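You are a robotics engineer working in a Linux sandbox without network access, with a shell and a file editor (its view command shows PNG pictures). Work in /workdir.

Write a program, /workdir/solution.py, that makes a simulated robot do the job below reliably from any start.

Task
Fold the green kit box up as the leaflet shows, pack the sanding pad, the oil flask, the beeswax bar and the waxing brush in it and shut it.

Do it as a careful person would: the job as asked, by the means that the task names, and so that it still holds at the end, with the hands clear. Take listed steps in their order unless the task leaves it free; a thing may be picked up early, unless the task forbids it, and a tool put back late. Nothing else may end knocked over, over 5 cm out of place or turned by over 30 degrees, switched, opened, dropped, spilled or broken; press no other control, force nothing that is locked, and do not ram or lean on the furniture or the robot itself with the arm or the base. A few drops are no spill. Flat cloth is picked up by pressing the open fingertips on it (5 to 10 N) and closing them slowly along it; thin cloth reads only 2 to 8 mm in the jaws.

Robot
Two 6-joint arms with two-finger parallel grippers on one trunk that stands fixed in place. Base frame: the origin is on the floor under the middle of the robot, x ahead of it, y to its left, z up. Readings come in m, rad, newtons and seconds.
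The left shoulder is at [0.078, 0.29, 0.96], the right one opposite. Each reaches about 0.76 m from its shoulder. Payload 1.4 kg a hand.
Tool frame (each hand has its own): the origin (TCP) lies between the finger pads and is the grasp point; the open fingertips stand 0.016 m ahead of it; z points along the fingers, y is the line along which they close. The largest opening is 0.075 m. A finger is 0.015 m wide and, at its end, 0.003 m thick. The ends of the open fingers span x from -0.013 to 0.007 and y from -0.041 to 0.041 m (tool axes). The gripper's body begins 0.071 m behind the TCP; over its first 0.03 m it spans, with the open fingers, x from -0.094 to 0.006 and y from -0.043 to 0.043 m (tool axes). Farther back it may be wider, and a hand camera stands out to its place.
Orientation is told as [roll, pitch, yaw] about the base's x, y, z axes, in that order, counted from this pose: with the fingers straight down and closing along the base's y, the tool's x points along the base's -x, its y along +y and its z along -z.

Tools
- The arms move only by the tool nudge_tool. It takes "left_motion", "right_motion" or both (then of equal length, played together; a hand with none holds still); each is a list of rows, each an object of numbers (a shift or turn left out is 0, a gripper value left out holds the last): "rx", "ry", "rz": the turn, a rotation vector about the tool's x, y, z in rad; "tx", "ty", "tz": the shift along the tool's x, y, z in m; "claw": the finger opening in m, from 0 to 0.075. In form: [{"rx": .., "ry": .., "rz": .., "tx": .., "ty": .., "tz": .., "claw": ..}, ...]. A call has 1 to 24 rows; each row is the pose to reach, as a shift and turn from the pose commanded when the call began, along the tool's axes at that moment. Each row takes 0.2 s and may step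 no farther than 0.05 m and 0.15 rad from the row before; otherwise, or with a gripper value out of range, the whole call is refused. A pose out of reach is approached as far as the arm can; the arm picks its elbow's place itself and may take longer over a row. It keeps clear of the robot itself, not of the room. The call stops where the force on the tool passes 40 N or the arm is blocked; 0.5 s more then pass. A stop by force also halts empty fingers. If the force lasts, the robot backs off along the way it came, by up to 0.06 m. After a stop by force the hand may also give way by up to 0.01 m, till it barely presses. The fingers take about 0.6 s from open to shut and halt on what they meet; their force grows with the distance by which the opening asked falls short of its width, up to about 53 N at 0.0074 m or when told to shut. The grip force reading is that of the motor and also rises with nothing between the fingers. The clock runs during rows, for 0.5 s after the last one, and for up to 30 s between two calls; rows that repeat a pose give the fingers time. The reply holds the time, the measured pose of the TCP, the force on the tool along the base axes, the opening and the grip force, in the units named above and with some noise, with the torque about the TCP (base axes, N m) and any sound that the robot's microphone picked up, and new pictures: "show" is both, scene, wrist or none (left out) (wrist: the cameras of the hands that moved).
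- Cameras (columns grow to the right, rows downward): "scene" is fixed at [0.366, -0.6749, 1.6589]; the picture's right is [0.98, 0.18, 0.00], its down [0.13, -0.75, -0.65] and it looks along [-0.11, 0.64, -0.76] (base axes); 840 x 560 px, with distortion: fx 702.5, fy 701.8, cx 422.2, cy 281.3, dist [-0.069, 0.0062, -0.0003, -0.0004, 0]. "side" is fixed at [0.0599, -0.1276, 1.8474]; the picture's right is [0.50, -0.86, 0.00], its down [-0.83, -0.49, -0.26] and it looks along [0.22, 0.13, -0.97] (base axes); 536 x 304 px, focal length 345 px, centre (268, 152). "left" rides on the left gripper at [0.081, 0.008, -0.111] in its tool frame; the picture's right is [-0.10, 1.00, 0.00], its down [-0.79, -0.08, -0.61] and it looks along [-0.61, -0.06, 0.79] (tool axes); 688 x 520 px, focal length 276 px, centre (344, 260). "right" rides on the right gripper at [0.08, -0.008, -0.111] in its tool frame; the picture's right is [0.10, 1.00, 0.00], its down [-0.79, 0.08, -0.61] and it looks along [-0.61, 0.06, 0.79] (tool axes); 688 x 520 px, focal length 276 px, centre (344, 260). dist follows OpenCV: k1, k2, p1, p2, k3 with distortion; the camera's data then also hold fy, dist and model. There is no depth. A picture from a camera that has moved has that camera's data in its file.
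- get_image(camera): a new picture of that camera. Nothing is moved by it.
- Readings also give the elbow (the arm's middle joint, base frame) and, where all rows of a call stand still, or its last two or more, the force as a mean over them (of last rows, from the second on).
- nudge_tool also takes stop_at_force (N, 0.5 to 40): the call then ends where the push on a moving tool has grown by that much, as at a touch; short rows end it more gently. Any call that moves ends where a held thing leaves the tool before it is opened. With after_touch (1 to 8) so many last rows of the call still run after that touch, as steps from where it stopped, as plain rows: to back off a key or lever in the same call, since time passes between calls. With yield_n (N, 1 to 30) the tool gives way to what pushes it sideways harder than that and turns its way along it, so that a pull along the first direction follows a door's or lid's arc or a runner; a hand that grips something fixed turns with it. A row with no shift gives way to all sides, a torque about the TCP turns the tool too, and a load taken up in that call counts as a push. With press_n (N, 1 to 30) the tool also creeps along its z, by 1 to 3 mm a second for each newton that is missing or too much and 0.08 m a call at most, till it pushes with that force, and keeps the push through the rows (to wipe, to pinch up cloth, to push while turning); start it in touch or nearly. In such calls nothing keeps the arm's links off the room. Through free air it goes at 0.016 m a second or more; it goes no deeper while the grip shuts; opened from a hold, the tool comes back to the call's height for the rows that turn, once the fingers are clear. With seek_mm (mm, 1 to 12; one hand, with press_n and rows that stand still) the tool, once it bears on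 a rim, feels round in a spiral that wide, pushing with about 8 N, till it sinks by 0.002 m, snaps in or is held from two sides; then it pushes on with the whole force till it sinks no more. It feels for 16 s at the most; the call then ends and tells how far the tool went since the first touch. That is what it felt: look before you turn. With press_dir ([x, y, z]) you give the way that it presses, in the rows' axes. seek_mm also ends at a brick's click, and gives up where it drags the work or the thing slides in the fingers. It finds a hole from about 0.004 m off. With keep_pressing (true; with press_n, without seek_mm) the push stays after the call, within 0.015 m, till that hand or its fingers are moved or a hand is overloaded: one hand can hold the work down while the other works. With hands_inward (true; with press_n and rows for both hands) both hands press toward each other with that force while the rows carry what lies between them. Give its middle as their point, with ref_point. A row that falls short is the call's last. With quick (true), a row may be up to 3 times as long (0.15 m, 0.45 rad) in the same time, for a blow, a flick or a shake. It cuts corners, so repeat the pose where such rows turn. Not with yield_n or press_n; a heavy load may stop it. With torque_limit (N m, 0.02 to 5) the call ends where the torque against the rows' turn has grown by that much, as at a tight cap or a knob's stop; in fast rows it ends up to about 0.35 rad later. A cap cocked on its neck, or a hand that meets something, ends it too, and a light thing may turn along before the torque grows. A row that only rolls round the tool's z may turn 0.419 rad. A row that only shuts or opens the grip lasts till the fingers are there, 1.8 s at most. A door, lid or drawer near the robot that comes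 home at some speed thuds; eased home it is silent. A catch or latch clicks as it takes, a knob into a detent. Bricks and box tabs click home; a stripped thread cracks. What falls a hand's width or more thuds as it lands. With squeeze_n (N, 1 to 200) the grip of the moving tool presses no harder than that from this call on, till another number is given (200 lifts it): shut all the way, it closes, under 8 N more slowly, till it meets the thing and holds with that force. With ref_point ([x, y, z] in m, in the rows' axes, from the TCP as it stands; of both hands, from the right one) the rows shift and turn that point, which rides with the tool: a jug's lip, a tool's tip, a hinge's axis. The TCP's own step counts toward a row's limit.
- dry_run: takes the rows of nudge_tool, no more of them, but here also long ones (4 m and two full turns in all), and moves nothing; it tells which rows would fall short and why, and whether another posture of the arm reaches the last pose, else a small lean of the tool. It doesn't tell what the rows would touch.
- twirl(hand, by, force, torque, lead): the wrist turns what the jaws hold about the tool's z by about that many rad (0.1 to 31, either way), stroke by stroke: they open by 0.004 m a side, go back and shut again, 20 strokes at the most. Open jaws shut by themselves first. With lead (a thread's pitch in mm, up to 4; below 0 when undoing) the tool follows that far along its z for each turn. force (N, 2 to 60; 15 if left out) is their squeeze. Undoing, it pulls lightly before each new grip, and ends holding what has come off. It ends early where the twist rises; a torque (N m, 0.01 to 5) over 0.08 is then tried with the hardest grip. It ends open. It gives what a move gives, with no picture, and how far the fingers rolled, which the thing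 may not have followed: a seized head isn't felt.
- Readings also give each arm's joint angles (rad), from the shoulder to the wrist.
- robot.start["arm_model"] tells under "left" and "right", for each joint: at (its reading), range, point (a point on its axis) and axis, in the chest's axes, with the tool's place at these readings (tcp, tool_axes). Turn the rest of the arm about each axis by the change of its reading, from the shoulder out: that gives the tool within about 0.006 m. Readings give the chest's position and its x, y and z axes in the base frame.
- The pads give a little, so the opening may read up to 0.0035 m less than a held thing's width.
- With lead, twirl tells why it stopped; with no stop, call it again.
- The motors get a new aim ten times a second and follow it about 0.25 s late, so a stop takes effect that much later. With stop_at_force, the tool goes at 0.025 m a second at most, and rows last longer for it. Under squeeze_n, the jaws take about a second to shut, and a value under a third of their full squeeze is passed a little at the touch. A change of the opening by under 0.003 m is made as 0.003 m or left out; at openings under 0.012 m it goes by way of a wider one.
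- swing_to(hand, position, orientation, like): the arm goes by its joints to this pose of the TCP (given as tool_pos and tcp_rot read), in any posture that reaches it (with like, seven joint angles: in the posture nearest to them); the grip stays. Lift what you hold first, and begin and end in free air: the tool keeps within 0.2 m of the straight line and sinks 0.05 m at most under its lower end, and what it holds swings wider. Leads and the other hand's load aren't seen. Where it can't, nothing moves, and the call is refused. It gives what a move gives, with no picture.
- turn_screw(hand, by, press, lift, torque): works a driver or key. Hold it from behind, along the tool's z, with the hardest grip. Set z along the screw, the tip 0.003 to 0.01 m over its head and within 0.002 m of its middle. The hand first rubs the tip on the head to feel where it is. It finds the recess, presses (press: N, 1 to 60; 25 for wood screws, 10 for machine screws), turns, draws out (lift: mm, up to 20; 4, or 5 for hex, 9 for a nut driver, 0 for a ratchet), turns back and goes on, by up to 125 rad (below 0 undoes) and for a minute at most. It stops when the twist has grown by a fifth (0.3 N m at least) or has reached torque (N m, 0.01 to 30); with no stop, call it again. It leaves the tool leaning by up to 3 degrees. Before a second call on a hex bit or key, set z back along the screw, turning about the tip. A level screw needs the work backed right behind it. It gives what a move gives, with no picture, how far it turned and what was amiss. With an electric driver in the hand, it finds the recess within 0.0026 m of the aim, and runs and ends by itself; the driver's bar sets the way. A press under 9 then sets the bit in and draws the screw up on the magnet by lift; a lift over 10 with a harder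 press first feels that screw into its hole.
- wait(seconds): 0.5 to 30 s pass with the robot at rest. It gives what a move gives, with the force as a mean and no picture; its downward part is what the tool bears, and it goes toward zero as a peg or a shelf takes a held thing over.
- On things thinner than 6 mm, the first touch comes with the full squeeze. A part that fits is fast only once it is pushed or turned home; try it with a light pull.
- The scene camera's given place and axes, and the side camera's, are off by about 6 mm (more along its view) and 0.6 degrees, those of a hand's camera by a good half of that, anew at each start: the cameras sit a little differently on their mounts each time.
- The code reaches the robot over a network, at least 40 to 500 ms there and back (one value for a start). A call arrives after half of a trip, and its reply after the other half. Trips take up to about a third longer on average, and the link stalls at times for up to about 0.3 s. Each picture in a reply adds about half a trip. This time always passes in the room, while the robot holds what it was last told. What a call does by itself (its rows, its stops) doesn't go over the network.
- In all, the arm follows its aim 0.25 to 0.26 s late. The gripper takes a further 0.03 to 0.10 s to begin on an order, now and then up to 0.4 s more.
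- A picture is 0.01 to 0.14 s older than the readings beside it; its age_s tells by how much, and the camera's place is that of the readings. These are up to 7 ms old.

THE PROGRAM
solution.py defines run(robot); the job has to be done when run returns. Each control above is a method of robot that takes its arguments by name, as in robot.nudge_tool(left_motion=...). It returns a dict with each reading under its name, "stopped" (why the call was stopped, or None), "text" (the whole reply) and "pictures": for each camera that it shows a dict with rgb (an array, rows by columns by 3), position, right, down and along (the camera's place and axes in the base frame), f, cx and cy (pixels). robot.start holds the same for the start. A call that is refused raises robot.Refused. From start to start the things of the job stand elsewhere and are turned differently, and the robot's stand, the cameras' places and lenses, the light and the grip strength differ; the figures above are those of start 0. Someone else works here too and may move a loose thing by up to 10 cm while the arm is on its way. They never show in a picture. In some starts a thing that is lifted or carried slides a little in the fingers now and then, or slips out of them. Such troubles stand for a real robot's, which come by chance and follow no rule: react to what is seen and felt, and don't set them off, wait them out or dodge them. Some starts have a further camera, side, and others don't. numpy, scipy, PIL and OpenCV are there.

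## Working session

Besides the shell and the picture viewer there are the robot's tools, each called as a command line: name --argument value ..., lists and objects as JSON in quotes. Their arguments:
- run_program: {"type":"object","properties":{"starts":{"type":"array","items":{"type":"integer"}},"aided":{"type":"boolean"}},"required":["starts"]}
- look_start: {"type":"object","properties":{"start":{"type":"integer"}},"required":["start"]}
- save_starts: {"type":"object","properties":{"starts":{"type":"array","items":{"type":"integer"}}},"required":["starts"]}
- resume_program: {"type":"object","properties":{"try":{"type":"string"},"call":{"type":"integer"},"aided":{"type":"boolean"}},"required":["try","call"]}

Start 0 reads:
time: 0.0
left_tool_pos: [0.3008, 0.145, 0.9806]
left_tcp_rot: [-0.007, -0.002, 0.0]
left_wrist_force: [0.8, 0.8, -0.1]
left_torque: [0.02, -0.01, 0.0]
left_width: 0.0749
left_grip_force: 0.0
left_joint angles: [0.496, 0.194, 0.0, 1.609, 1.333, 1.566, 0.496]
left_elbow: [0.122, 0.2659, 1.2188]
right_tool_pos: [0.3191, -0.531, 0.9526]
right_tcp_rot: [-0.01, -0.007, -0.004]
right_wrist_force: [0.2, 0.4, -1.0]
right_torque: [-0.05, 0.01, 0.0]
right_width: 0.0749
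right_grip_force: 0.1
right_joint angles: [-0.649, 0.414, 0.0, 1.429, 1.286, 1.574, -0.646]
right_elbow: [0.1611, -0.376, 1.2019]
chest position: [0.0001, -0.0, 0.9598]
chest axes: [[1.0, 0.0, 0.0], [0.0, 1.0, 0.0], [0.0, 0.0, 1.0]]
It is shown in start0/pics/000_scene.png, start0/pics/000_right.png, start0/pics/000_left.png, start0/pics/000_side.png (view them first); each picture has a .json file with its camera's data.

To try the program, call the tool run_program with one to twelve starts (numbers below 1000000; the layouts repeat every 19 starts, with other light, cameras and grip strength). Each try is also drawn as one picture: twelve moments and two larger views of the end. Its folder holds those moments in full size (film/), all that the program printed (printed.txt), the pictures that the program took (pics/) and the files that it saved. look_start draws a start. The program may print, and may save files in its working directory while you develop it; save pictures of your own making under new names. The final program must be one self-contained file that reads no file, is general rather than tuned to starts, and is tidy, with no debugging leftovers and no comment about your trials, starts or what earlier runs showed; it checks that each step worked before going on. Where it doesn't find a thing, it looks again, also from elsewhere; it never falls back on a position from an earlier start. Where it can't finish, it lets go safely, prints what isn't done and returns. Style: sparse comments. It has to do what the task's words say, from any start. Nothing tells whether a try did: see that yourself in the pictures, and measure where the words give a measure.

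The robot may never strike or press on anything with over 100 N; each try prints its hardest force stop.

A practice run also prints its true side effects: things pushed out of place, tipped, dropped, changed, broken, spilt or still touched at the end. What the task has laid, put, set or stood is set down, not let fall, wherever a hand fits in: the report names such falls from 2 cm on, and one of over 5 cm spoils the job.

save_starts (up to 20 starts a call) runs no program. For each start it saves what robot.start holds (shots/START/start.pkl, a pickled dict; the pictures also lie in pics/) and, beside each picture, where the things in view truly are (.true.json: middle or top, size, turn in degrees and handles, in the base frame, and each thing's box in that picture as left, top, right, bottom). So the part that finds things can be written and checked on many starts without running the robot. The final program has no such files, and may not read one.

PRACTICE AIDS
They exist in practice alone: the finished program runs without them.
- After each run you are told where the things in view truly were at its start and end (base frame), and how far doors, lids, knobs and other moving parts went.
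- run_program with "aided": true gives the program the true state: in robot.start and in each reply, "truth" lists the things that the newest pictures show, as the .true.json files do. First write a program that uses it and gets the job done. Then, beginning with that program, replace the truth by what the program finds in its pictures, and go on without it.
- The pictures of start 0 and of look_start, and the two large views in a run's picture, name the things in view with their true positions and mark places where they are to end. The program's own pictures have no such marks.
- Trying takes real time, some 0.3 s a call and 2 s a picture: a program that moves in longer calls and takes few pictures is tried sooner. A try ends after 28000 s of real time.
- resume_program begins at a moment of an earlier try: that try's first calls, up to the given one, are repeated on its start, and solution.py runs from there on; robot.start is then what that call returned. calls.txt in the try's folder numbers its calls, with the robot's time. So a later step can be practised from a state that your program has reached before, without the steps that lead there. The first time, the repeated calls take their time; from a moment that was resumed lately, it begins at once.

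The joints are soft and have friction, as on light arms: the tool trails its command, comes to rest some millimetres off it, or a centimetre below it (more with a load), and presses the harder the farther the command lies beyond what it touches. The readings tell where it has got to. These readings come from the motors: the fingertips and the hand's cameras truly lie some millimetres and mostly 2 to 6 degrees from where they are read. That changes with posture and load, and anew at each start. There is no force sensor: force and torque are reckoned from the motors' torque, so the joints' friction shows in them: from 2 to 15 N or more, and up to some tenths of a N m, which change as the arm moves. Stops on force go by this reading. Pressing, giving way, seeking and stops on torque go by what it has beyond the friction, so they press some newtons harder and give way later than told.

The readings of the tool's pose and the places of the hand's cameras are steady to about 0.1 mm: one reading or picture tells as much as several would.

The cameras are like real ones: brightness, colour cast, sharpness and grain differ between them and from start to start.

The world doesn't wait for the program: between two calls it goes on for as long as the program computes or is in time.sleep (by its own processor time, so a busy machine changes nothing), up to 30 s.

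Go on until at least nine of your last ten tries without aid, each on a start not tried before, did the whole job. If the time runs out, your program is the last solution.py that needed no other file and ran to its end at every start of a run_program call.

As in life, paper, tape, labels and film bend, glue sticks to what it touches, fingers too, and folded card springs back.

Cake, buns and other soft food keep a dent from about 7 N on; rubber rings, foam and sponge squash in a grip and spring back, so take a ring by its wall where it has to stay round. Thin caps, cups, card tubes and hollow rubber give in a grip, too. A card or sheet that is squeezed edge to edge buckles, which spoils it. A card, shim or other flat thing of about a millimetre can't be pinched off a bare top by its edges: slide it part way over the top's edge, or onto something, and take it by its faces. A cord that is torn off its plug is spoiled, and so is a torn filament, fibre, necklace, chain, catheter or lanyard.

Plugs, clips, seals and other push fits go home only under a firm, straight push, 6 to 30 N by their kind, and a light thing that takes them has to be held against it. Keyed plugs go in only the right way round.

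```bash
cd /workdir; ls -laR . | head -50; cat start0/pics/*.json; nproc; free -g; python3 -V
```

```text
.:
total 16
drwxr-xr-x  4 agent agent 4096 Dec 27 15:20 .
drwxr-xr-x 22 root  root  4096 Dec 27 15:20 ..
drwxr-xr-x  2 agent agent 4096 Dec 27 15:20 pics
drwxr-xr-x  3 agent agent 4096 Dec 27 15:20 start0

./pics:
total 8
drwxr-xr-x 2 agent agent 4096 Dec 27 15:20 .
drwxr-xr-x 4 agent agent 4096 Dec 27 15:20 ..

./start0:
total 12
drwxr-xr-x 3 agent agent 4096 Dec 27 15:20 .
drwxr-xr-x 4 agent agent 4096 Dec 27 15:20 ..
drwxr-xr-x 2 agent agent 4096 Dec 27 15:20 pics

./start0/pics:
total 1944
drwxr-xr-x 2 agent agent   4096 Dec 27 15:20 .
drwxr-xr-x 3 agent agent   4096 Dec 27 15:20 ..
-rw-r--r-- 1 agent agent    198 Jan  1  1970 000_left.json
-rw-r--r-- 1 agent agent 542524 Jan  1  1970 000_left.png
-rw-r--r-- 1 agent agent    197 Jan  1  1970 000_right.json
-rw-r--r-- 1 agent agent 534883 Jan  1  1970 000_right.png
-rw-r--r-- 1 agent agent    276 Jan  1  1970 000_scene.json
-rw-r--r-- 1 agent agent 620823 Jan  1  1970 000_scene.png
-rw-r--r-- 1 agent agent    198 Jan  1  1970 000_side.json
-rw-r--r-- 1 agent agent 262033 Jan  1  1970 000_side.png
{"position": [0.2199, 0.1543, 1.0917], "right": [0.0952, 0.9954, -0.0078], "down": [0.785, -0.0703, 0.6156], "along": [0.6122, -0.0647, -0.788], "f": 276.5, "cx": 344.0, "cy": 260.0, "age_s": 0.088}{"position": [0.2377, -0.5368, 1.063], "right": [-0.0951, 0.9954, -0.011], "down": [0.7818, 0.0815, 0.6181], "along": [0.6162, 0.0501, -0.786], "f": 276.5, "cx": 344.0, "cy": 260.0, "age_s": 0.095}{"position": [0.366, -0.6749, 1.6589], "right": [0.9843, 0.1766, 0.0], "down": [0.1344, -0.7495, -0.6483], "along": [-0.1145, 0.6381, -0.7614], "f": 702.5, "cx": 422.2, "cy": 281.3, "fy": 701.8, "dist": [-0.069, 0.0062, -0.0003, -0.0004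, 0], "model": "radial", "age_s": 0.075}{"position": [0.0599, -0.1276, 1.8474], "right": [0.504, -0.8637, 0.0], "down": [-0.8339, -0.4866, -0.2604], "along": [0.2249, 0.1313, -0.9655], "f": 344.6, "cx": 268.0, "cy": 152.0, "age_s": 0.077}2
               total        used        free      shared  buff/cache   available
Mem:               3           0           3           0           0           3
Swap:              0           0           0
Python 3.13.15
```

View /workdir/start0/pics/000_scene.png

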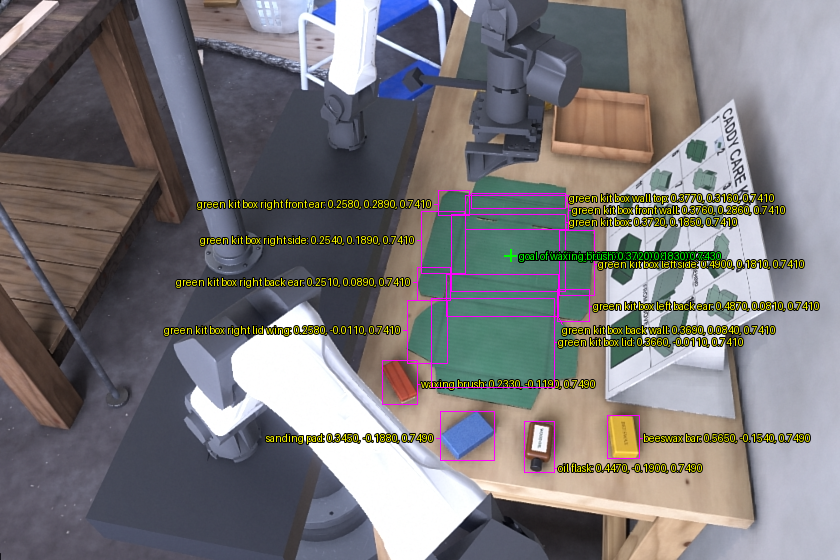

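View /workdir/start0/pics/000_right.png

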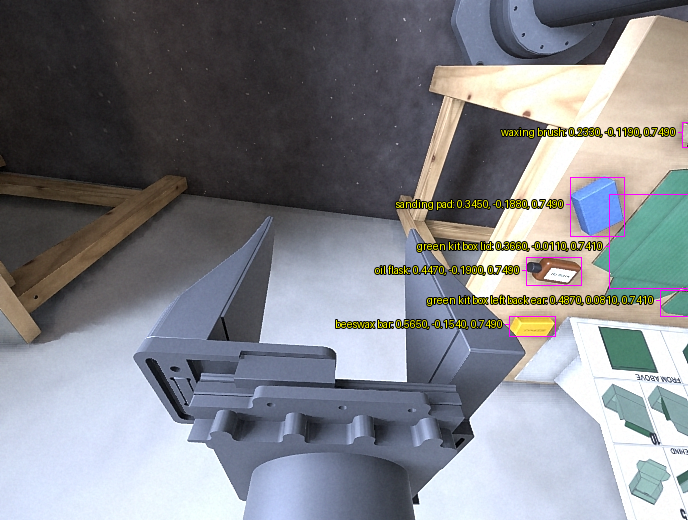

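View /workdir/start0/pics/000_left.png

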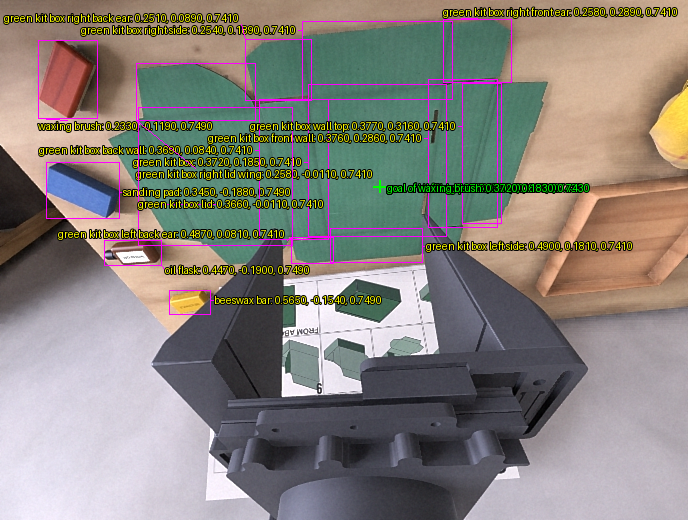

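View /workdir/start0/pics/000_side.png

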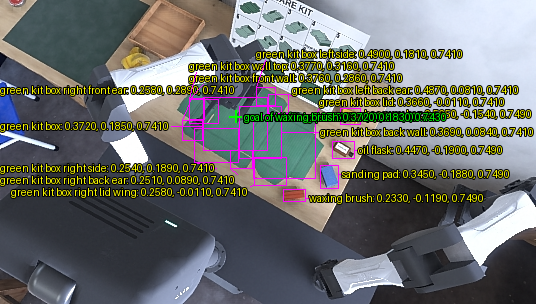

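save_starts --starts '[0,1,2,3,4,5,6,7,8,9,10,11,12,13,14,15,16,17,18]'

```text
shots/0: start.pkl, pics/000_scene.true.json, pics/000_right.true.json, pics/000_left.true.json, pics/000_side.true.json
shots/1: start.pkl, pics/000_scene.true.json, pics/000_right.true.json, pics/000_left.true.json, pics/000_side.true.json
shots/2: start.pkl, pics/000_scene.true.json, pics/000_right.true.json, pics/000_left.true.json, pics/000_side.true.json
shots/3: start.pkl, pics/000_scene.true.json, pics/000_right.true.json, pics/000_left.true.json, pics/000_side.true.json
shots/4: start.pkl, pics/000_scene.true.json, pics/000_right.true.json, pics/000_left.true.json, pics/000_side.true.json
shots/5: start.pkl, pics/000_scene.true.json, pics/000_right.true.json, pics/000_left.true.json, pics/000_side.true.json
shots/6: start.pkl, pics/000_scene.true.json, pics/000_right.true.json, pics/000_left.true.json, pics/000_side.true.json
shots/7: start.pkl, pics/000_scene.true.json, pics/000_right.true.json, pics/000_left.true.json, pics/000_side.true.json
shots/8: start.pkl, pics/000_scene.true.json, pics/000_right.true.json, pics/000_left.true.json, pics/000_side.true.json
shots/9: start.pkl, pics/000_scene.true.json, pics/000_right.true.json, pics/000_left.true.json, pics/000_side.true.json
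shots/10: start.pkl, pics/000_scene.true.json, pics/000_right.true.json, pics/000_left.true.json, pics/000_side.true.json
shots/11: start.pkl, pics/000_scene.true.json, pics/000_right.true.json, pics/000_left.true.json, pics/000_side.true.json
shots/12: start.pkl, pics/000_scene.true.json, pics/000_right.true.json, pics/000_left.true.json, pics/000_side.true.json
shots/13: start.pkl, pics/000_scene.true.json, pics/000_right.true.json, pics/000_left.true.json, pics/000_side.true.json
shots/14: start.pkl, pics/000_scene.true.json, pics/000_right.true.json, pics/000_left.true.json, pics/000_side.true.json
shots/15: start.pkl, pics/000_scene.true.json, pics/000_right.true.json, pics/000_left.true.json, pics/000_side.true.json
shots/16: start.pkl, pics/000_scene.true.json, pics/000_right.true.json, pics/000_left.true.json, pics/000_side.true.json
shots/17: start.pkl, pics/000_scene.true.json, pics/000_right.true.json, pics/000_left.true.json, pics/000_side.true.json
shots/18: start.pkl, pics/000_scene.true.json, pics/000_right.true.json, pics/000_left.true.json, pics/000_side.true.json
```

```bash
cd /workdir; ls -la shots/0 shots/0/pics; cat shots/0/pics/000_scene.true.json; echo; python3 -c "
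import pickle
d=pickle.load(open('shots/0/start.pkl','rb'))
for k,v in d.items():
    if k=='pictures':
        for c,p in v.items(): print(c,{a:(b if a!='rgb' else b.shape) for a,b in p.items()})
    else: print(k,repr(v))
"; pip list 2>/dev/null
```

```text
shots/0:
total 3972
drwxr-xr-x  3 agent agent    4096 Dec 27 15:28 .
drwxr-xr-x 21 agent agent    4096 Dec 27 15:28 ..
drwxr-xr-x  2 agent agent    4096 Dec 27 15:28 pics
-rw-r--r--  1 agent agent 4051705 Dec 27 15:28 start.pkl

shots/0/pics:
total 1960
drwxr-xr-x 2 agent agent   4096 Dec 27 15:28 .
drwxr-xr-x 3 agent agent   4096 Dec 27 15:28 ..
-rw-r--r-- 1 agent agent    198 Jan  1  1970 000_left.json
-rw-r--r-- 1 agent agent 542300 Jan  1  1970 000_left.png
-rw-r--r-- 1 agent agent   3280 Jan  1  1970 000_left.true.json
-rw-r--r-- 1 agent agent    197 Jan  1  1970 000_right.json
-rw-r--r-- 1 agent agent 553923 Jan  1  1970 000_right.png
-rw-r--r-- 1 agent agent   3033 Jan  1  1970 000_right.true.json
-rw-r--r-- 1 agent agent    276 Jan  1  1970 000_scene.json
-rw-r--r-- 1 agent agent 614818 Jan  1  1970 000_scene.png
-rw-r--r-- 1 agent agent   3294 Jan  1  1970 000_scene.true.json
-rw-r--r-- 1 agent agent    198 Jan  1  1970 000_side.json
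-rw-r--r-- 1 agent agent 242238 Jan  1  1970 000_side.png
-rw-r--r-- 1 agent agent   3289 Jan  1  1970 000_side.true.json
{"time_s": 0.0, "things": [{"name": "green kit box", "centre": [0.372, 0.185, 0.741], "size": [0.183, 0.148, 0.003], "yaw": 178.0, "tilt": 0, "foot_top_z": [0.74, 0.743], "box": [451, 214, 565, 291]}, {"name": "sanding pad", "centre": [0.345, -0.188, 0.749], "size": [0.066, 0.04, 0.018], "yaw": 46.0, "tilt": 0, "foot_top_z": [0.74, 0.758], "box": [440, 411, 494, 460]}, {"name": "green kit box inside", "top": [0.372, 0.183, 0.743], "size": [0.156, 0.111], "yaw": 178.0}, {"name": "oil flask", "centre": [0.447, -0.19, 0.749], "size": [0.071, 0.036, 0.019], "yaw": -93.0, "tilt": 0, "foot_top_z": [0.74, 0.759], "box": [524, 421, 554, 472]}, {"name": "beeswax bar", "centre": [0.565, -0.154, 0.749], "size": [0.06, 0.034, 0.018], "yaw": -83.0, "tilt": 0, "foot_top_z": [0.74, 0.758], "box": [607, 415, 639, 458]}, {"name": "waxing brush", "centre": [0.233, -0.119, 0.749], "size": [0.068, 0.028, 0.019], "yaw": 127.0, "tilt": 0, "foot_top_z": [0.74, 0.759], "box": [382, 360, 417, 404]}, {"name": "green kit box right side", "centre": [0.254, 0.189, 0.741], "moves": "turns", "axis": [0.03, 1.0, 0.0], "pivot": [0.281, 0.188, 0.741], "now": -0.0, "shut_open": [90.0, 0.0], "box": [421, 211, 465, 273]}, {"name": "green kit box right back ear", "centre": [0.251, 0.089, 0.741], "handles": [[0.254, 0.066, 0.741]], "moves": "turns", "axis": [-1.0, 0.03, 0.0], "pivot": [0.251, 0.119, 0.741], "now": 0.0, "shut_open": [90.0, 0.0], "box": [417, 267, 450, 300]}, {"name": "green kit box back wall", "centre": [0.369, 0.084, 0.741], "moves": "turns", "axis": [-1.0, 0.03, 0.0], "pivot": [0.37, 0.111, 0.741], "now": -0.0, "shut_open": [90.0, 0.0], "box": [446, 274, 558, 316]}, {"name":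 "green kit box right front ear", "centre": [0.258, 0.289, 0.741], "handles": [[0.263, 0.312, 0.741]], "moves": "turns", "axis": [1.0, -0.03, 0.0], "pivot": [0.256, 0.26, 0.741], "now": -0.0, "shut_open": [90.0, 0.0], "box": [438, 190, 469, 215]}, {"name": "green kit box front wall", "centre": [0.376, 0.286, 0.741], "moves": "turns", "axis": [1.0, -0.03, 0.0], "pivot": [0.375, 0.259, 0.741], "now": -0.0, "shut_open": [90.0, 0.0], "box": [465, 195, 568, 229]}, {"name": "green kit box right lid wing", "centre": [0.258, -0.011, 0.741], "handles": [[0.241, -0.023, 0.741]], "moves": "turns", "axis": [0.03, 1.0, 0.0], "pivot": [0.279, -0.008, 0.741], "now": 0.0, "shut_open": [90.0, 0.0], "box": [407, 300, 447, 363]}, {"name": "green kit box lid", "centre": [0.366, -0.011, 0.741], "moves": "turns", "axis": [-1.0, 0.03, 0.0], "pivot": [0.368, 0.058, 0.741], "now": 0.0, "shut_open": [90.0, 0.0], "box": [431, 298, 554, 387]}, {"name": "green kit box wall top", "centre": [0.377, 0.316, 0.741], "moves": "turns", "axis": [1.0, -0.03, 0.0], "pivot": [0.377, 0.312, 0.741], "now": -0.0, "shut_open": [90.0, 0.0], "box": [471, 193, 565, 208]}, {"name": "green kit box left side", "centre": [0.49, 0.181, 0.741], "moves": "turns", "axis": [-0.03, -1.0, 0.0], "pivot": [0.464, 0.182, 0.741], "now": -0.0, "shut_open": [90.0, 0.0], "box": [559, 230, 594, 295]}, {"name": "green kit box left back ear", "centre": [0.487, 0.081, 0.741], "handles": [[0.475, 0.059, 0.741]], "moves": "turns", "axis": [-1.0, 0.03, 0.0], "pivot": [0.489, 0.11, 0.741], "now": 0.0, "shut_open": [90.0, 0.0], "box": [557, 289, 589, 321]}]}
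stopped None
text 'time: 0.0\nleft_tool_pos: [0.3008, 0.145, 0.9806]\nleft_tcp_rot: [-0.007, -0.002, 0.0]\nleft_wrist_force: [0.8, 0.8, -0.1]\nleft_torque: [0.02, -0.01, 0.0]\nleft_width: 0.0749\nleft_grip_force: 0.0\nleft_joint angles: [0.496, 0.194, 0.0, 1.609, 1.333, 1.566, 0.496]\nleft_elbow: [0.122, 0.2659, 1.2188]\nright_tool_pos: [0.3191, -0.531, 0.9526]\nright_tcp_rot: [-0.01, -0.007, -0.004]\nright_wrist_force: [0.2, 0.4, -1.0]\nright_torque: [-0.05, 0.01, 0.0]\nright_width: 0.0749\nright_grip_force: 0.1\nright_joint angles: [-0.649, 0.414, 0.0, 1.429, 1.286, 1.574, -0.646]\nright_elbow: [0.1611, -0.376, 1.2019]\nchest position: [0.0001, -0.0, 0.9598]\nchest axes: [[1.0, 0.0, 0.0], [0.0, 1.0, 0.0], [0.0, 0.0, 1.0]]'
time 0.0
left_tool_pos [0.3008, 0.145, 0.9806]
left_tcp_rot [-0.007, -0.002, 0.0]
left_wrist_force [0.8, 0.8, -0.1]
left_torque [0.02, -0.01, 0.0]
left_width 0.0749
left_grip_force 0.0
left_joint angles [0.496, 0.194, 0.0, 1.609, 1.333, 1.566, 0.496]
left_elbow [0.122, 0.2659, 1.2188]
right_tool_pos [0.3191, -0.531, 0.9526]
right_tcp_rot [-0.01, -0.007, -0.004]
right_wrist_force [0.2, 0.4, -1.0]
right_torque [-0.05, 0.01, 0.0]
right_width 0.0749
right_grip_force 0.1
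right_joint angles [-0.649, 0.414, 0.0, 1.429, 1.286, 1.574, -0.646]
right_elbow [0.1611, -0.376, 1.2019]
chest position [0.0001, -0.0, 0.9598]
chest axes [[1.0, 0.0, 0.0], [0.0, 1.0, 0.0], [0.0, 0.0, 1.0]]
scene {'position': array([ 0.366 , -0.6749,  1.6589]), 'right': array([0.9843, 0.1766, 0.    ]), 'down': array([ 0.1344, -0.7495, -0.6483]), 'along': array([-0.1145,  0.6381, -0.7614]), 'f': 702.5, 'cx': 422.2, 'cy': 281.3, 'fy': 701.8, 'dist': array([-0.069 ,  0.0062, -0.0003, -0.0004,  0.    ]), 'model': 'radial', 'age_s': 0.075, 'rgb': (560, 840, 3)}
right {'position': array([ 0.2377, -0.5368,  1.063 ]), 'right': array([-0.0951,  0.9954, -0.011 ]), 'down': array([0.7818, 0.0815, 0.6181]), 'along': array([ 0.6162,  0.0501, -0.786 ]), 'f': 276.5, 'cx': 344.0, 'cy': 260.0, 'age_s': 0.095, 'rgb': (520, 688, 3)}
left {'position': array([0.2199, 0.1543, 1.0917]), 'right': array([ 0.0952,  0.9954, -0.0078]), 'down': array([ 0.785 , -0.0703,  0.6156]), 'along': array([ 0.6122, -0.0647, -0.788 ]), 'f': 276.5, 'cx': 344.0, 'cy': 260.0, 'age_s': 0.088, 'rgb': (520, 688, 3)}
side {'position': array([ 0.0599, -0.1276,  1.8474]), 'right': array([ 0.504 , -0.8637,  0.    ]), 'down': array([-0.8339, -0.4866, -0.2604]), 'along': array([ 0.2249,  0.1313, -0.9655]), 'f': 344.6, 'cx': 268.0, 'cy': 152.0, 'age_s': 0.077, 'rgb': (304, 536, 3)}
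arm_model {'left': {'at': [0.49515, 0.19321, 0.0, 1.61007, 1.33291, 1.56539, 0.49602], 'range': [[-2.58309, 3.01942], [-1.53589, 2.05949], [0.0, 0.0], [0.03491, 3.05433], [-1.53589, 1.53589], [0.03491, 3.10669], [-2.05949, 2.05949]], 'point': [[0.06, 0.3, -0.0409], [0.0776, 0.2905, 0.0], [0.0776, 0.2905, 0.0], [0.1222, 0.2664, 0.2591], [0.3442, 0.1465, 0.261], [0.3793, 0.1276, 0.1872], [0.3446, 0.1461, 0.1517]], 'axis': [[0.0, 0.0, -1.0], [0.4751, 0.8799, 0.0], [0.0, 0.0, 0.0], [0.4751, 0.8799, 0.0], [0.4751, 0.8799, 0.0], [0.8799, -0.4751, 0.0054], [-0.0022, 0.0074, 1.0]], 'slides': [False, False, False, False, False, False, False], 'tcp': [0.3009, 0.1451, 0.0206], 'tool_axes': [[-1.0, -0.0008, -0.0022], [-0.0008, 1.0, -0.0074], [0.0022, -0.0074, -1.0]]}, 'right': {'at': [-0.64961, 0.41452, 0.0, 1.42995, 1.28543, 1.57411, -0.64612], 'range': [[-2.58309, 3.01942], [-1.53589, 2.05949], [0.0, 0.0], [0.03491, 3.05433], [-1.53589, 1.53589], [0.03491, 3.10669], [-2.05949, 2.05949]], 'point': [[0.06, -0.3, -0.0409], [0.0759, -0.3121, 0.0], [0.0759, -0.3121, 0.0], [0.1606, -0.3764, 0.2417], [0.3613, -0.5289, 0.2332], [0.3935, -0.5533, 0.1597], [0.3623, -0.5298, 0.1239]], 'axis': [[0.0, 0.0, 1.0], [0.6049, 0.7963, 0.0], [0.0, 0.0, 0.0], [0.6049, 0.7963, 0.0], [0.6049, 0.7963, 0.0], [-0.7962, 0.6049, -0.0117], [0.0074, -0.0097, -0.9999]], 'slides': [False, False, False, False, False, False, False], 'tcp': [0.3192, -0.5309, -0.0074], 'tool_axes': [[-1.0, 0.0034, -0.0074], [0.0035, 0.9999, -0.0097], [0.0074, -0.0097, -0.9999]]}}
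```

```bash
cd /workdir; mkdir -p tmp; python3 -c "
import json,pickle,numpy as np,cv2
for s in range(19):
    t=json.load(open(f'shots/{s}/pics/000_scene.true.json'))['things']
    d=pickle.load(open(f'shots/{s}/start.pkl','rb'))
    print('== start',s, 'chest',d['chest position'], 'L',d['left_tool_pos'],'R',d['right_tool_pos'],'scene',d['scene']['position'], 'side' in d and d['side']['position'])
    for x in t:
        if 'moves' not in x: print('   ',x['name'],x.get('centre',x.get('top')),x['size'],x['yaw'])
ims=[cv2.imread(f'shots/{s}/pics/000_scene.png') for s in range(19)]
print([i.shape for i in ims])
ims=[cv2.resize(i,(840,560)) for i in ims]
ims.append(np.zeros_like(ims[0]))
for k in range(5):
    cv2.imwrite(f'tmp/m{k}.png',np.vstack([np.hstack(ims[4*k:4*k+2]),np.hstack(ims[4*k+2:4*k+4])]))
"
```

```text
Traceback (most recent call last):
  File "<string>", line 6, in <module>
    print('== start',s, 'chest',d['chest position'], 'L',d['left_tool_pos'],'R',d['right_tool_pos'],'scene',d['scene']['position'], 'side' in d and d['side']['position'])
                                                                                                            ~^^^^^^^^^
KeyError: 'scene'
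```

```bash
cd /workdir; mkdir -p tmp; python3 -c "
import json,pickle,numpy as np,cv2
for s in range(19):
    t=json.load(open(f'shots/{s}/pics/000_scene.true.json'))['things']
    d=pickle.load(open(f'shots/{s}/start.pkl','rb'))
    P=d['pictures']
    print('== start',s, 'chest',d['chest position'], 'L',d['left_tool_pos'],'R',d['right_tool_pos'],'scene',P['scene']['position'], 'side' in P and P['side']['position'])
    for x in t:
        if 'moves' not in x: print('   ',x['name'],x.get('centre',x.get('top')),x['size'],x['yaw'])
ims=[cv2.imread(f'shots/{s}/pics/000_scene.png') for s in range(19)]
print([i.shape for i in ims])
ims=[cv2.resize(i,(840,560)) for i in ims]
ims.append(np.zeros_like(ims[0]))
for k in range(5):
    cv2.imwrite(f'tmp/m{k}.png',np.vstack([np.hstack(ims[4*k:4*k+2]),np.hstack(ims[4*k+2:4*k+4])]))
"
```

```text
== start 0 chest [0.0001, -0.0, 0.9598] L [0.3008, 0.145, 0.9806] R [0.3191, -0.531, 0.9526] scene [ 0.366  -0.6749  1.6589] [ 0.0599 -0.1276  1.8474]
    green kit box [0.372, 0.185, 0.741] [0.183, 0.148, 0.003] 178.0
    sanding pad [0.345, -0.188, 0.749] [0.066, 0.04, 0.018] 46.0
    green kit box inside [0.372, 0.183, 0.743] [0.156, 0.111] 178.0
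    oil flask [0.447, -0.19, 0.749] [0.071, 0.036, 0.019] -93.0
    beeswax bar [0.565, -0.154, 0.749] [0.06, 0.034, 0.018] -83.0
    waxing brush [0.233, -0.119, 0.749] [0.068, 0.028, 0.019] 127.0
== start 1 chest [0.0, 0.0, 0.9601] L [0.2741, 0.0136, 0.9524] R [0.3095, -0.243, 0.9874] scene [0.086  0.677  1.3911] [0.3489 0.0655 1.817 ]
    green kit box [0.389, 0.067, 0.741] [0.183, 0.148, 0.003] -161.0
    sanding pad [0.278, -0.318, 0.749] [0.066, 0.04, 0.018] -23.0
    green kit box inside [0.389, 0.065, 0.743] [0.156, 0.111] -161.0
    oil flask [0.539, -0.292, 0.749] [0.071, 0.036, 0.019] -16.0
    beeswax bar [0.702, -0.311, 0.749] [0.06, 0.034, 0.018] 175.0
    waxing brush [0.277, -0.243, 0.749] [0.068, 0.028, 0.019] -13.0
== start 2 chest [-0.0001, 0.0, 0.96] L [0.2724, 0.0294, 0.9913] R [0.3156, -0.2356, 0.9817] scene [-0.3679  1.2891  1.7442] [0.452  0.2047 1.8032]
    green kit box [0.373, 0.142, 0.741] [0.183, 0.148, 0.003] 163.0
    sanding pad [0.223, -0.193, 0.749] [0.066, 0.04, 0.018] -21.0
    green kit box inside [0.372, 0.141, 0.743] [0.156, 0.111] 163.0
    oil flask [0.319, -0.263, 0.749] [0.071, 0.036, 0.019] -15.0
    beeswax bar [0.652, -0.262, 0.749] [0.06, 0.034, 0.018] -147.0
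    waxing brush [0.446, -0.191, 0.749] [0.068, 0.028, 0.019] -17.0
== start 3 chest [-0.0, 0.0001, 0.9599] L [0.3253, 0.0716, 0.9532] R [0.3777, -0.2722, 0.9521] scene [0.2792 0.6322 1.4716] [ 0.0964 -0.0506  2.091 ]
    green kit box [0.442, 0.1, 0.741] [0.183, 0.148, 0.003] 171.0
    sanding pad [0.408, -0.318, 0.749] [0.066, 0.04, 0.018] -165.0
    green kit box inside [0.442, 0.098, 0.743] [0.156, 0.111] 171.0
    oil flask [0.565, -0.262, 0.749] [0.071, 0.036, 0.019] -95.0
    beeswax bar [0.713, -0.293, 0.749] [0.06, 0.034, 0.018] -4.0
    waxing brush [0.376, -0.245, 0.749] [0.068, 0.028, 0.019] -156.0
== start 4 chest [0.0, -0.0001, 0.96] L [0.3097, 0.1217, 0.9961] R [0.2668, -0.4615, 1.0045] scene [0.154  0.7213 1.4099] [0.485 0.039 1.829]
    green kit box [0.442, 0.198, 0.741] [0.183, 0.148, 0.003] -167.0
    sanding pad [0.433, -0.169, 0.749] [0.066, 0.04, 0.018] -91.0
    green kit box inside [0.442, 0.196, 0.743] [0.156, 0.111] -167.0
    oil flask [0.363, -0.162, 0.749] [0.071, 0.036, 0.019] 93.0
    beeswax bar [0.303, -0.041, 0.749] [0.06, 0.034, 0.018] 80.0
    waxing brush [0.542, -0.179, 0.749] [0.068, 0.028, 0.019] -126.0
== start 5 chest [-0.0001, -0.0, 0.96] L [0.3251, 0.0837, 0.9528] R [0.3383, -0.2021, 0.952] scene [0.2322 0.697  1.4665] [0.3479 0.3838 2.0771]
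    green kit box [0.353, 0.142, 0.741] [0.183, 0.148, 0.003] -154.0
    sanding pad [0.322, -0.219, 0.749] [0.066, 0.04, 0.018] -75.0
    green kit box inside [0.353, 0.14, 0.743] [0.156, 0.111] -154.0
    oil flask [0.504, -0.224, 0.749] [0.071, 0.036, 0.019] 3.0
    beeswax bar [0.629, -0.2, 0.749] [0.06, 0.034, 0.018] 66.0
    waxing brush [0.276, -0.141, 0.749] [0.068, 0.028, 0.019] -10.0
== start 6 chest [-0.0003, -0.0001, 0.9599] L [0.3009, 0.1427, 1.0058] R [0.3214, -0.5281, 0.954] scene [0.1736 0.7072 1.5428] [ 0.068  -0.3074  1.8458]
    green kit box [0.44, 0.203, 0.741] [0.183, 0.148, 0.003] 144.0
    sanding pad [0.43, -0.247, 0.749] [0.066, 0.04, 0.018] 2.0
    green kit box inside [0.439, 0.201, 0.743] [0.156, 0.111] 144.0
    oil flask [0.571, -0.108, 0.749] [0.071, 0.036, 0.019] -18.0
    beeswax bar [0.403, -0.154, 0.749] [0.06, 0.034, 0.018] -118.0
    waxing brush [0.322, -0.165, 0.749] [0.068, 0.028, 0.019] -4.0
== start 7 chest [0.0001, 0.0001, 0.9601] L [0.3592, 0.1631, 0.9524] R [0.3124, -0.5374, 0.952] scene [ 0.6685 -0.6643  1.631 ] [-0.0301 -0.3908  2.1613]
    green kit box [0.386, 0.179, 0.741] [0.183, 0.148, 0.003] 151.0
    sanding pad [0.377, -0.147, 0.749] [0.066, 0.04, 0.018] 83.0
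    green kit box inside [0.385, 0.178, 0.743] [0.156, 0.111] 151.0
    oil flask [0.529, -0.164, 0.749] [0.071, 0.036, 0.019] -71.0
    beeswax bar [0.598, -0.224, 0.749] [0.06, 0.034, 0.018] 81.0
    waxing brush [0.298, -0.181, 0.749] [0.068, 0.028, 0.019] 121.0
== start 8 chest [0.0002, -0.0001, 0.96] L [0.3012, 0.1355, 1.0139] R [0.2706, -0.4509, 1.0138] scene [ 0.4664 -0.6935  1.5652] [ 0.0839 -0.2791  1.7993]
    green kit box [0.351, 0.25, 0.741] [0.183, 0.148, 0.003] 162.0
    sanding pad [0.255, -0.12, 0.749] [0.066, 0.04, 0.018] -44.0
    green kit box inside [0.35, 0.248, 0.743] [0.156, 0.111] 162.0
    oil flask [0.434, -0.17, 0.749] [0.071, 0.036, 0.019] -100.0
    beeswax bar [0.344, -0.137, 0.749] [0.06, 0.034, 0.018] 62.0
    waxing brush [0.531, -0.189, 0.749] [0.068, 0.028, 0.019] -47.0
== start 9 chest [0.0, 0.0001, 0.9598] L [0.274, 0.0045, 0.9531] R [0.3431, -0.3948, 0.9517] scene [ 0.026  -0.7918  1.3269] [0.4031 0.0424 1.7589]
    green kit box [0.392, 0.052, 0.741] [0.183, 0.148, 0.003] -176.0
    sanding pad [0.306, -0.353, 0.749] [0.066, 0.04, 0.018] 162.0
    green kit box inside [0.392, 0.051, 0.743] [0.156, 0.111] -176.0
    oil flask [0.409, -0.303, 0.749] [0.071, 0.036, 0.019] 18.0
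    beeswax bar [0.517, -0.34, 0.749] [0.06, 0.034, 0.018] 102.0
    waxing brush [0.247, -0.269, 0.749] [0.068, 0.028, 0.019] -41.0
== start 10 chest [-0.0001, 0.0, 0.9599] L [0.27, 0.0396, 0.9527] R [0.3064, -0.2467, 0.9514] scene [0.153  0.6219 1.3999] [ 0.603  -0.203   2.1117]
    green kit box [0.452, 0.103, 0.741] [0.183, 0.148, 0.003] 163.0
    sanding pad [0.745, -0.289, 0.749] [0.066, 0.04, 0.018] 90.0
    green kit box inside [0.452, 0.102, 0.743] [0.156, 0.111] 163.0
    oil flask [0.515, -0.231, 0.749] [0.071, 0.036, 0.019] 73.0
    beeswax bar [0.407, -0.293, 0.749] [0.06, 0.034, 0.018] -66.0
    waxing brush [0.59, -0.304, 0.749] [0.068, 0.028, 0.019] 106.0
== start 11 chest [0.0002, -0.0001, 0.9598] L [0.3202, 0.0905, 0.9519] R [0.3489, -0.1837, 0.9525] scene [0.1606 0.6532 1.4263] [0.0741 0.3414 2.0264]
    green kit box [0.474, 0.137, 0.741] [0.183, 0.148, 0.003] -172.0
    sanding pad [0.452, -0.275, 0.749] [0.066, 0.04, 0.018] -89.0
    green kit box inside [0.474, 0.135, 0.743] [0.156, 0.111] -172.0
    oil flask [0.591, -0.242, 0.749] [0.071, 0.036, 0.019] 171.0
    beeswax bar [0.371, -0.284, 0.749] [0.06, 0.034, 0.018] 18.0
    waxing brush [0.362, -0.185, 0.749] [0.068, 0.028, 0.019] -114.0
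== start 12 chest [0.0001, 0.0, 0.9601] L [0.2631, 0.0782, 0.9969] R [0.3342, -0.2094, 0.9518] scene [0.1419 0.6217 1.5284] [ 0.5407 -0.1398  2.1234]
    green kit box [0.417, 0.144, 0.741] [0.183, 0.148, 0.003] 175.0
    sanding pad [0.405, -0.269, 0.749] [0.066, 0.04, 0.018] 57.0
    green kit box inside [0.417, 0.142, 0.743] [0.156, 0.111] 175.0
    oil flask [0.307, -0.324, 0.749] [0.071, 0.036, 0.019] 175.0
    beeswax bar [0.564, -0.27, 0.749] [0.06, 0.034, 0.018] 62.0
    waxing brush [0.255, -0.159, 0.749] [0.068, 0.028, 0.019] -23.0
== start 13 chest [-0.0001, -0.0, 0.96] L [0.2979, 0.15, 1.0078] R [0.2632, -0.4594, 0.9985] scene [0.125  0.8049 1.4057] [ 0.6397 -0.1583  1.8265]
    green kit box [0.394, 0.242, 0.741] [0.183, 0.148, 0.003] 159.0
    sanding pad [0.444, -0.171, 0.749] [0.066, 0.04, 0.018] -33.0
    green kit box inside [0.394, 0.24, 0.743] [0.156, 0.111] 159.0
    oil flask [0.546, -0.183, 0.749] [0.071, 0.036, 0.019] 70.0
    beeswax bar [0.272, -0.182, 0.749] [0.06, 0.034, 0.018] -84.0
    waxing brush [0.343, -0.162, 0.749] [0.068, 0.028, 0.019] -41.0
== start 14 chest [-0.0, 0.0, 0.9601] L [0.2728, 0.0271, 0.9526] R [0.2244, -0.5031, 0.9907] scene [-0.5922  1.5093  2.0902] [0.1294 0.0953 1.8045]
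    green kit box [0.389, 0.133, 0.741] [0.183, 0.148, 0.003] -178.0
    sanding pad [0.551, -0.244, 0.749] [0.066, 0.04, 0.018] -70.0
    green kit box inside [0.39, 0.132, 0.743] [0.156, 0.111] -178.0
    oil flask [0.466, -0.258, 0.749] [0.071, 0.036, 0.019] -137.0
    beeswax bar [0.347, -0.259, 0.749] [0.06, 0.034, 0.018] -166.0
    waxing brush [0.252, -0.252, 0.749] [0.068, 0.028, 0.019] -46.0
== start 15 chest [0.0, -0.0, 0.96] L [0.2712, -0.0157, 0.9527] R [0.3222, -0.3435, 0.9514] scene [0.5166 0.4485 1.6426] [ 0.2339 -0.1264  1.789 ]
    green kit box [0.437, 0.067, 0.741] [0.183, 0.148, 0.003] 166.0
    sanding pad [0.413, -0.312, 0.749] [0.066, 0.04, 0.018] 79.0
    green kit box inside [0.437, 0.066, 0.743] [0.156, 0.111] 166.0
    oil flask [0.683, -0.333, 0.749] [0.071, 0.036, 0.019] 162.0
    beeswax bar [0.541, -0.334, 0.749] [0.06, 0.034, 0.018] 72.0
    waxing brush [0.314, -0.339, 0.749] [0.068, 0.028, 0.019] -85.0
== start 16 chest [0.0, 0.0, 0.96] L [0.274, 0.0042, 0.9531] R [0.3217, -0.2267, 0.9516] scene [ 0.5894 -0.52    1.5092] [-0.0177  0.2564  2.0273]
    green kit box [0.344, 0.096, 0.741] [0.183, 0.148, 0.003] 163.0
    sanding pad [0.392, -0.228, 0.749] [0.066, 0.04, 0.018] 89.0
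    green kit box inside [0.344, 0.095, 0.743] [0.156, 0.111] 163.0
    oil flask [0.488, -0.267, 0.749] [0.071, 0.036, 0.019] -106.0
    beeswax bar [0.492, -0.154, 0.749] [0.06, 0.034, 0.018] 177.0
    waxing brush [0.274, -0.25, 0.749] [0.068, 0.028, 0.019] -110.0
== start 17 chest [0.0001, -0.0, 0.9601] L [0.2681, 0.0576, 0.953] R [0.3255, -0.2698, 0.953] scene [0.0278 0.9804 1.5742] [0.5646 0.1527 1.7453]
    green kit box [0.462, 0.049, 0.741] [0.183, 0.148, 0.003] -7.0
    sanding pad [0.49, -0.223, 0.749] [0.066, 0.04, 0.018] 42.0
    green kit box inside [0.462, 0.051, 0.743] [0.156, 0.111] -7.0
    oil flask [0.62, -0.249, 0.749] [0.071, 0.036, 0.019] 171.0
    beeswax bar [0.394, -0.246, 0.749] [0.06, 0.034, 0.018] -167.0
    waxing brush [0.358, -0.162, 0.749] [0.068, 0.028, 0.019] 48.0
== start 18 chest [-0.0001, -0.0001, 0.9601] L [0.2725, 0.028, 0.9933] R [0.3366, -0.2571, 0.9994] scene [-0.5027  1.6373  2.0127] [0.4044 0.0959 1.7956]
    green kit box [0.353, 0.135, 0.741] [0.183, 0.148, 0.003] -164.0
    sanding pad [0.382, -0.239, 0.749] [0.066, 0.04, 0.018] 23.0
    green kit box inside [0.354, 0.134, 0.743] [0.156, 0.111] -164.0
    oil flask [0.61, -0.293, 0.749] [0.071, 0.036, 0.019] -24.0
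    beeswax bar [0.48, -0.213, 0.749] [0.06, 0.034, 0.018] 20.0
    waxing brush [0.276, -0.253, 0.749] [0.068, 0.028, 0.019] -136.0
[(560, 840, 3), (560, 840, 3), (560, 840, 3), (560, 840, 3), (560, 840, 3), (560, 840, 3), (560, 840, 3), (560, 840, 3), (560, 840, 3), (560, 840, 3), (560, 840, 3), (560, 840, 3), (560, 840, 3), (560, 840, 3), (560, 840, 3), (560, 840, 3), (560, 840, 3), (560, 840, 3), (560, 840, 3)]
```

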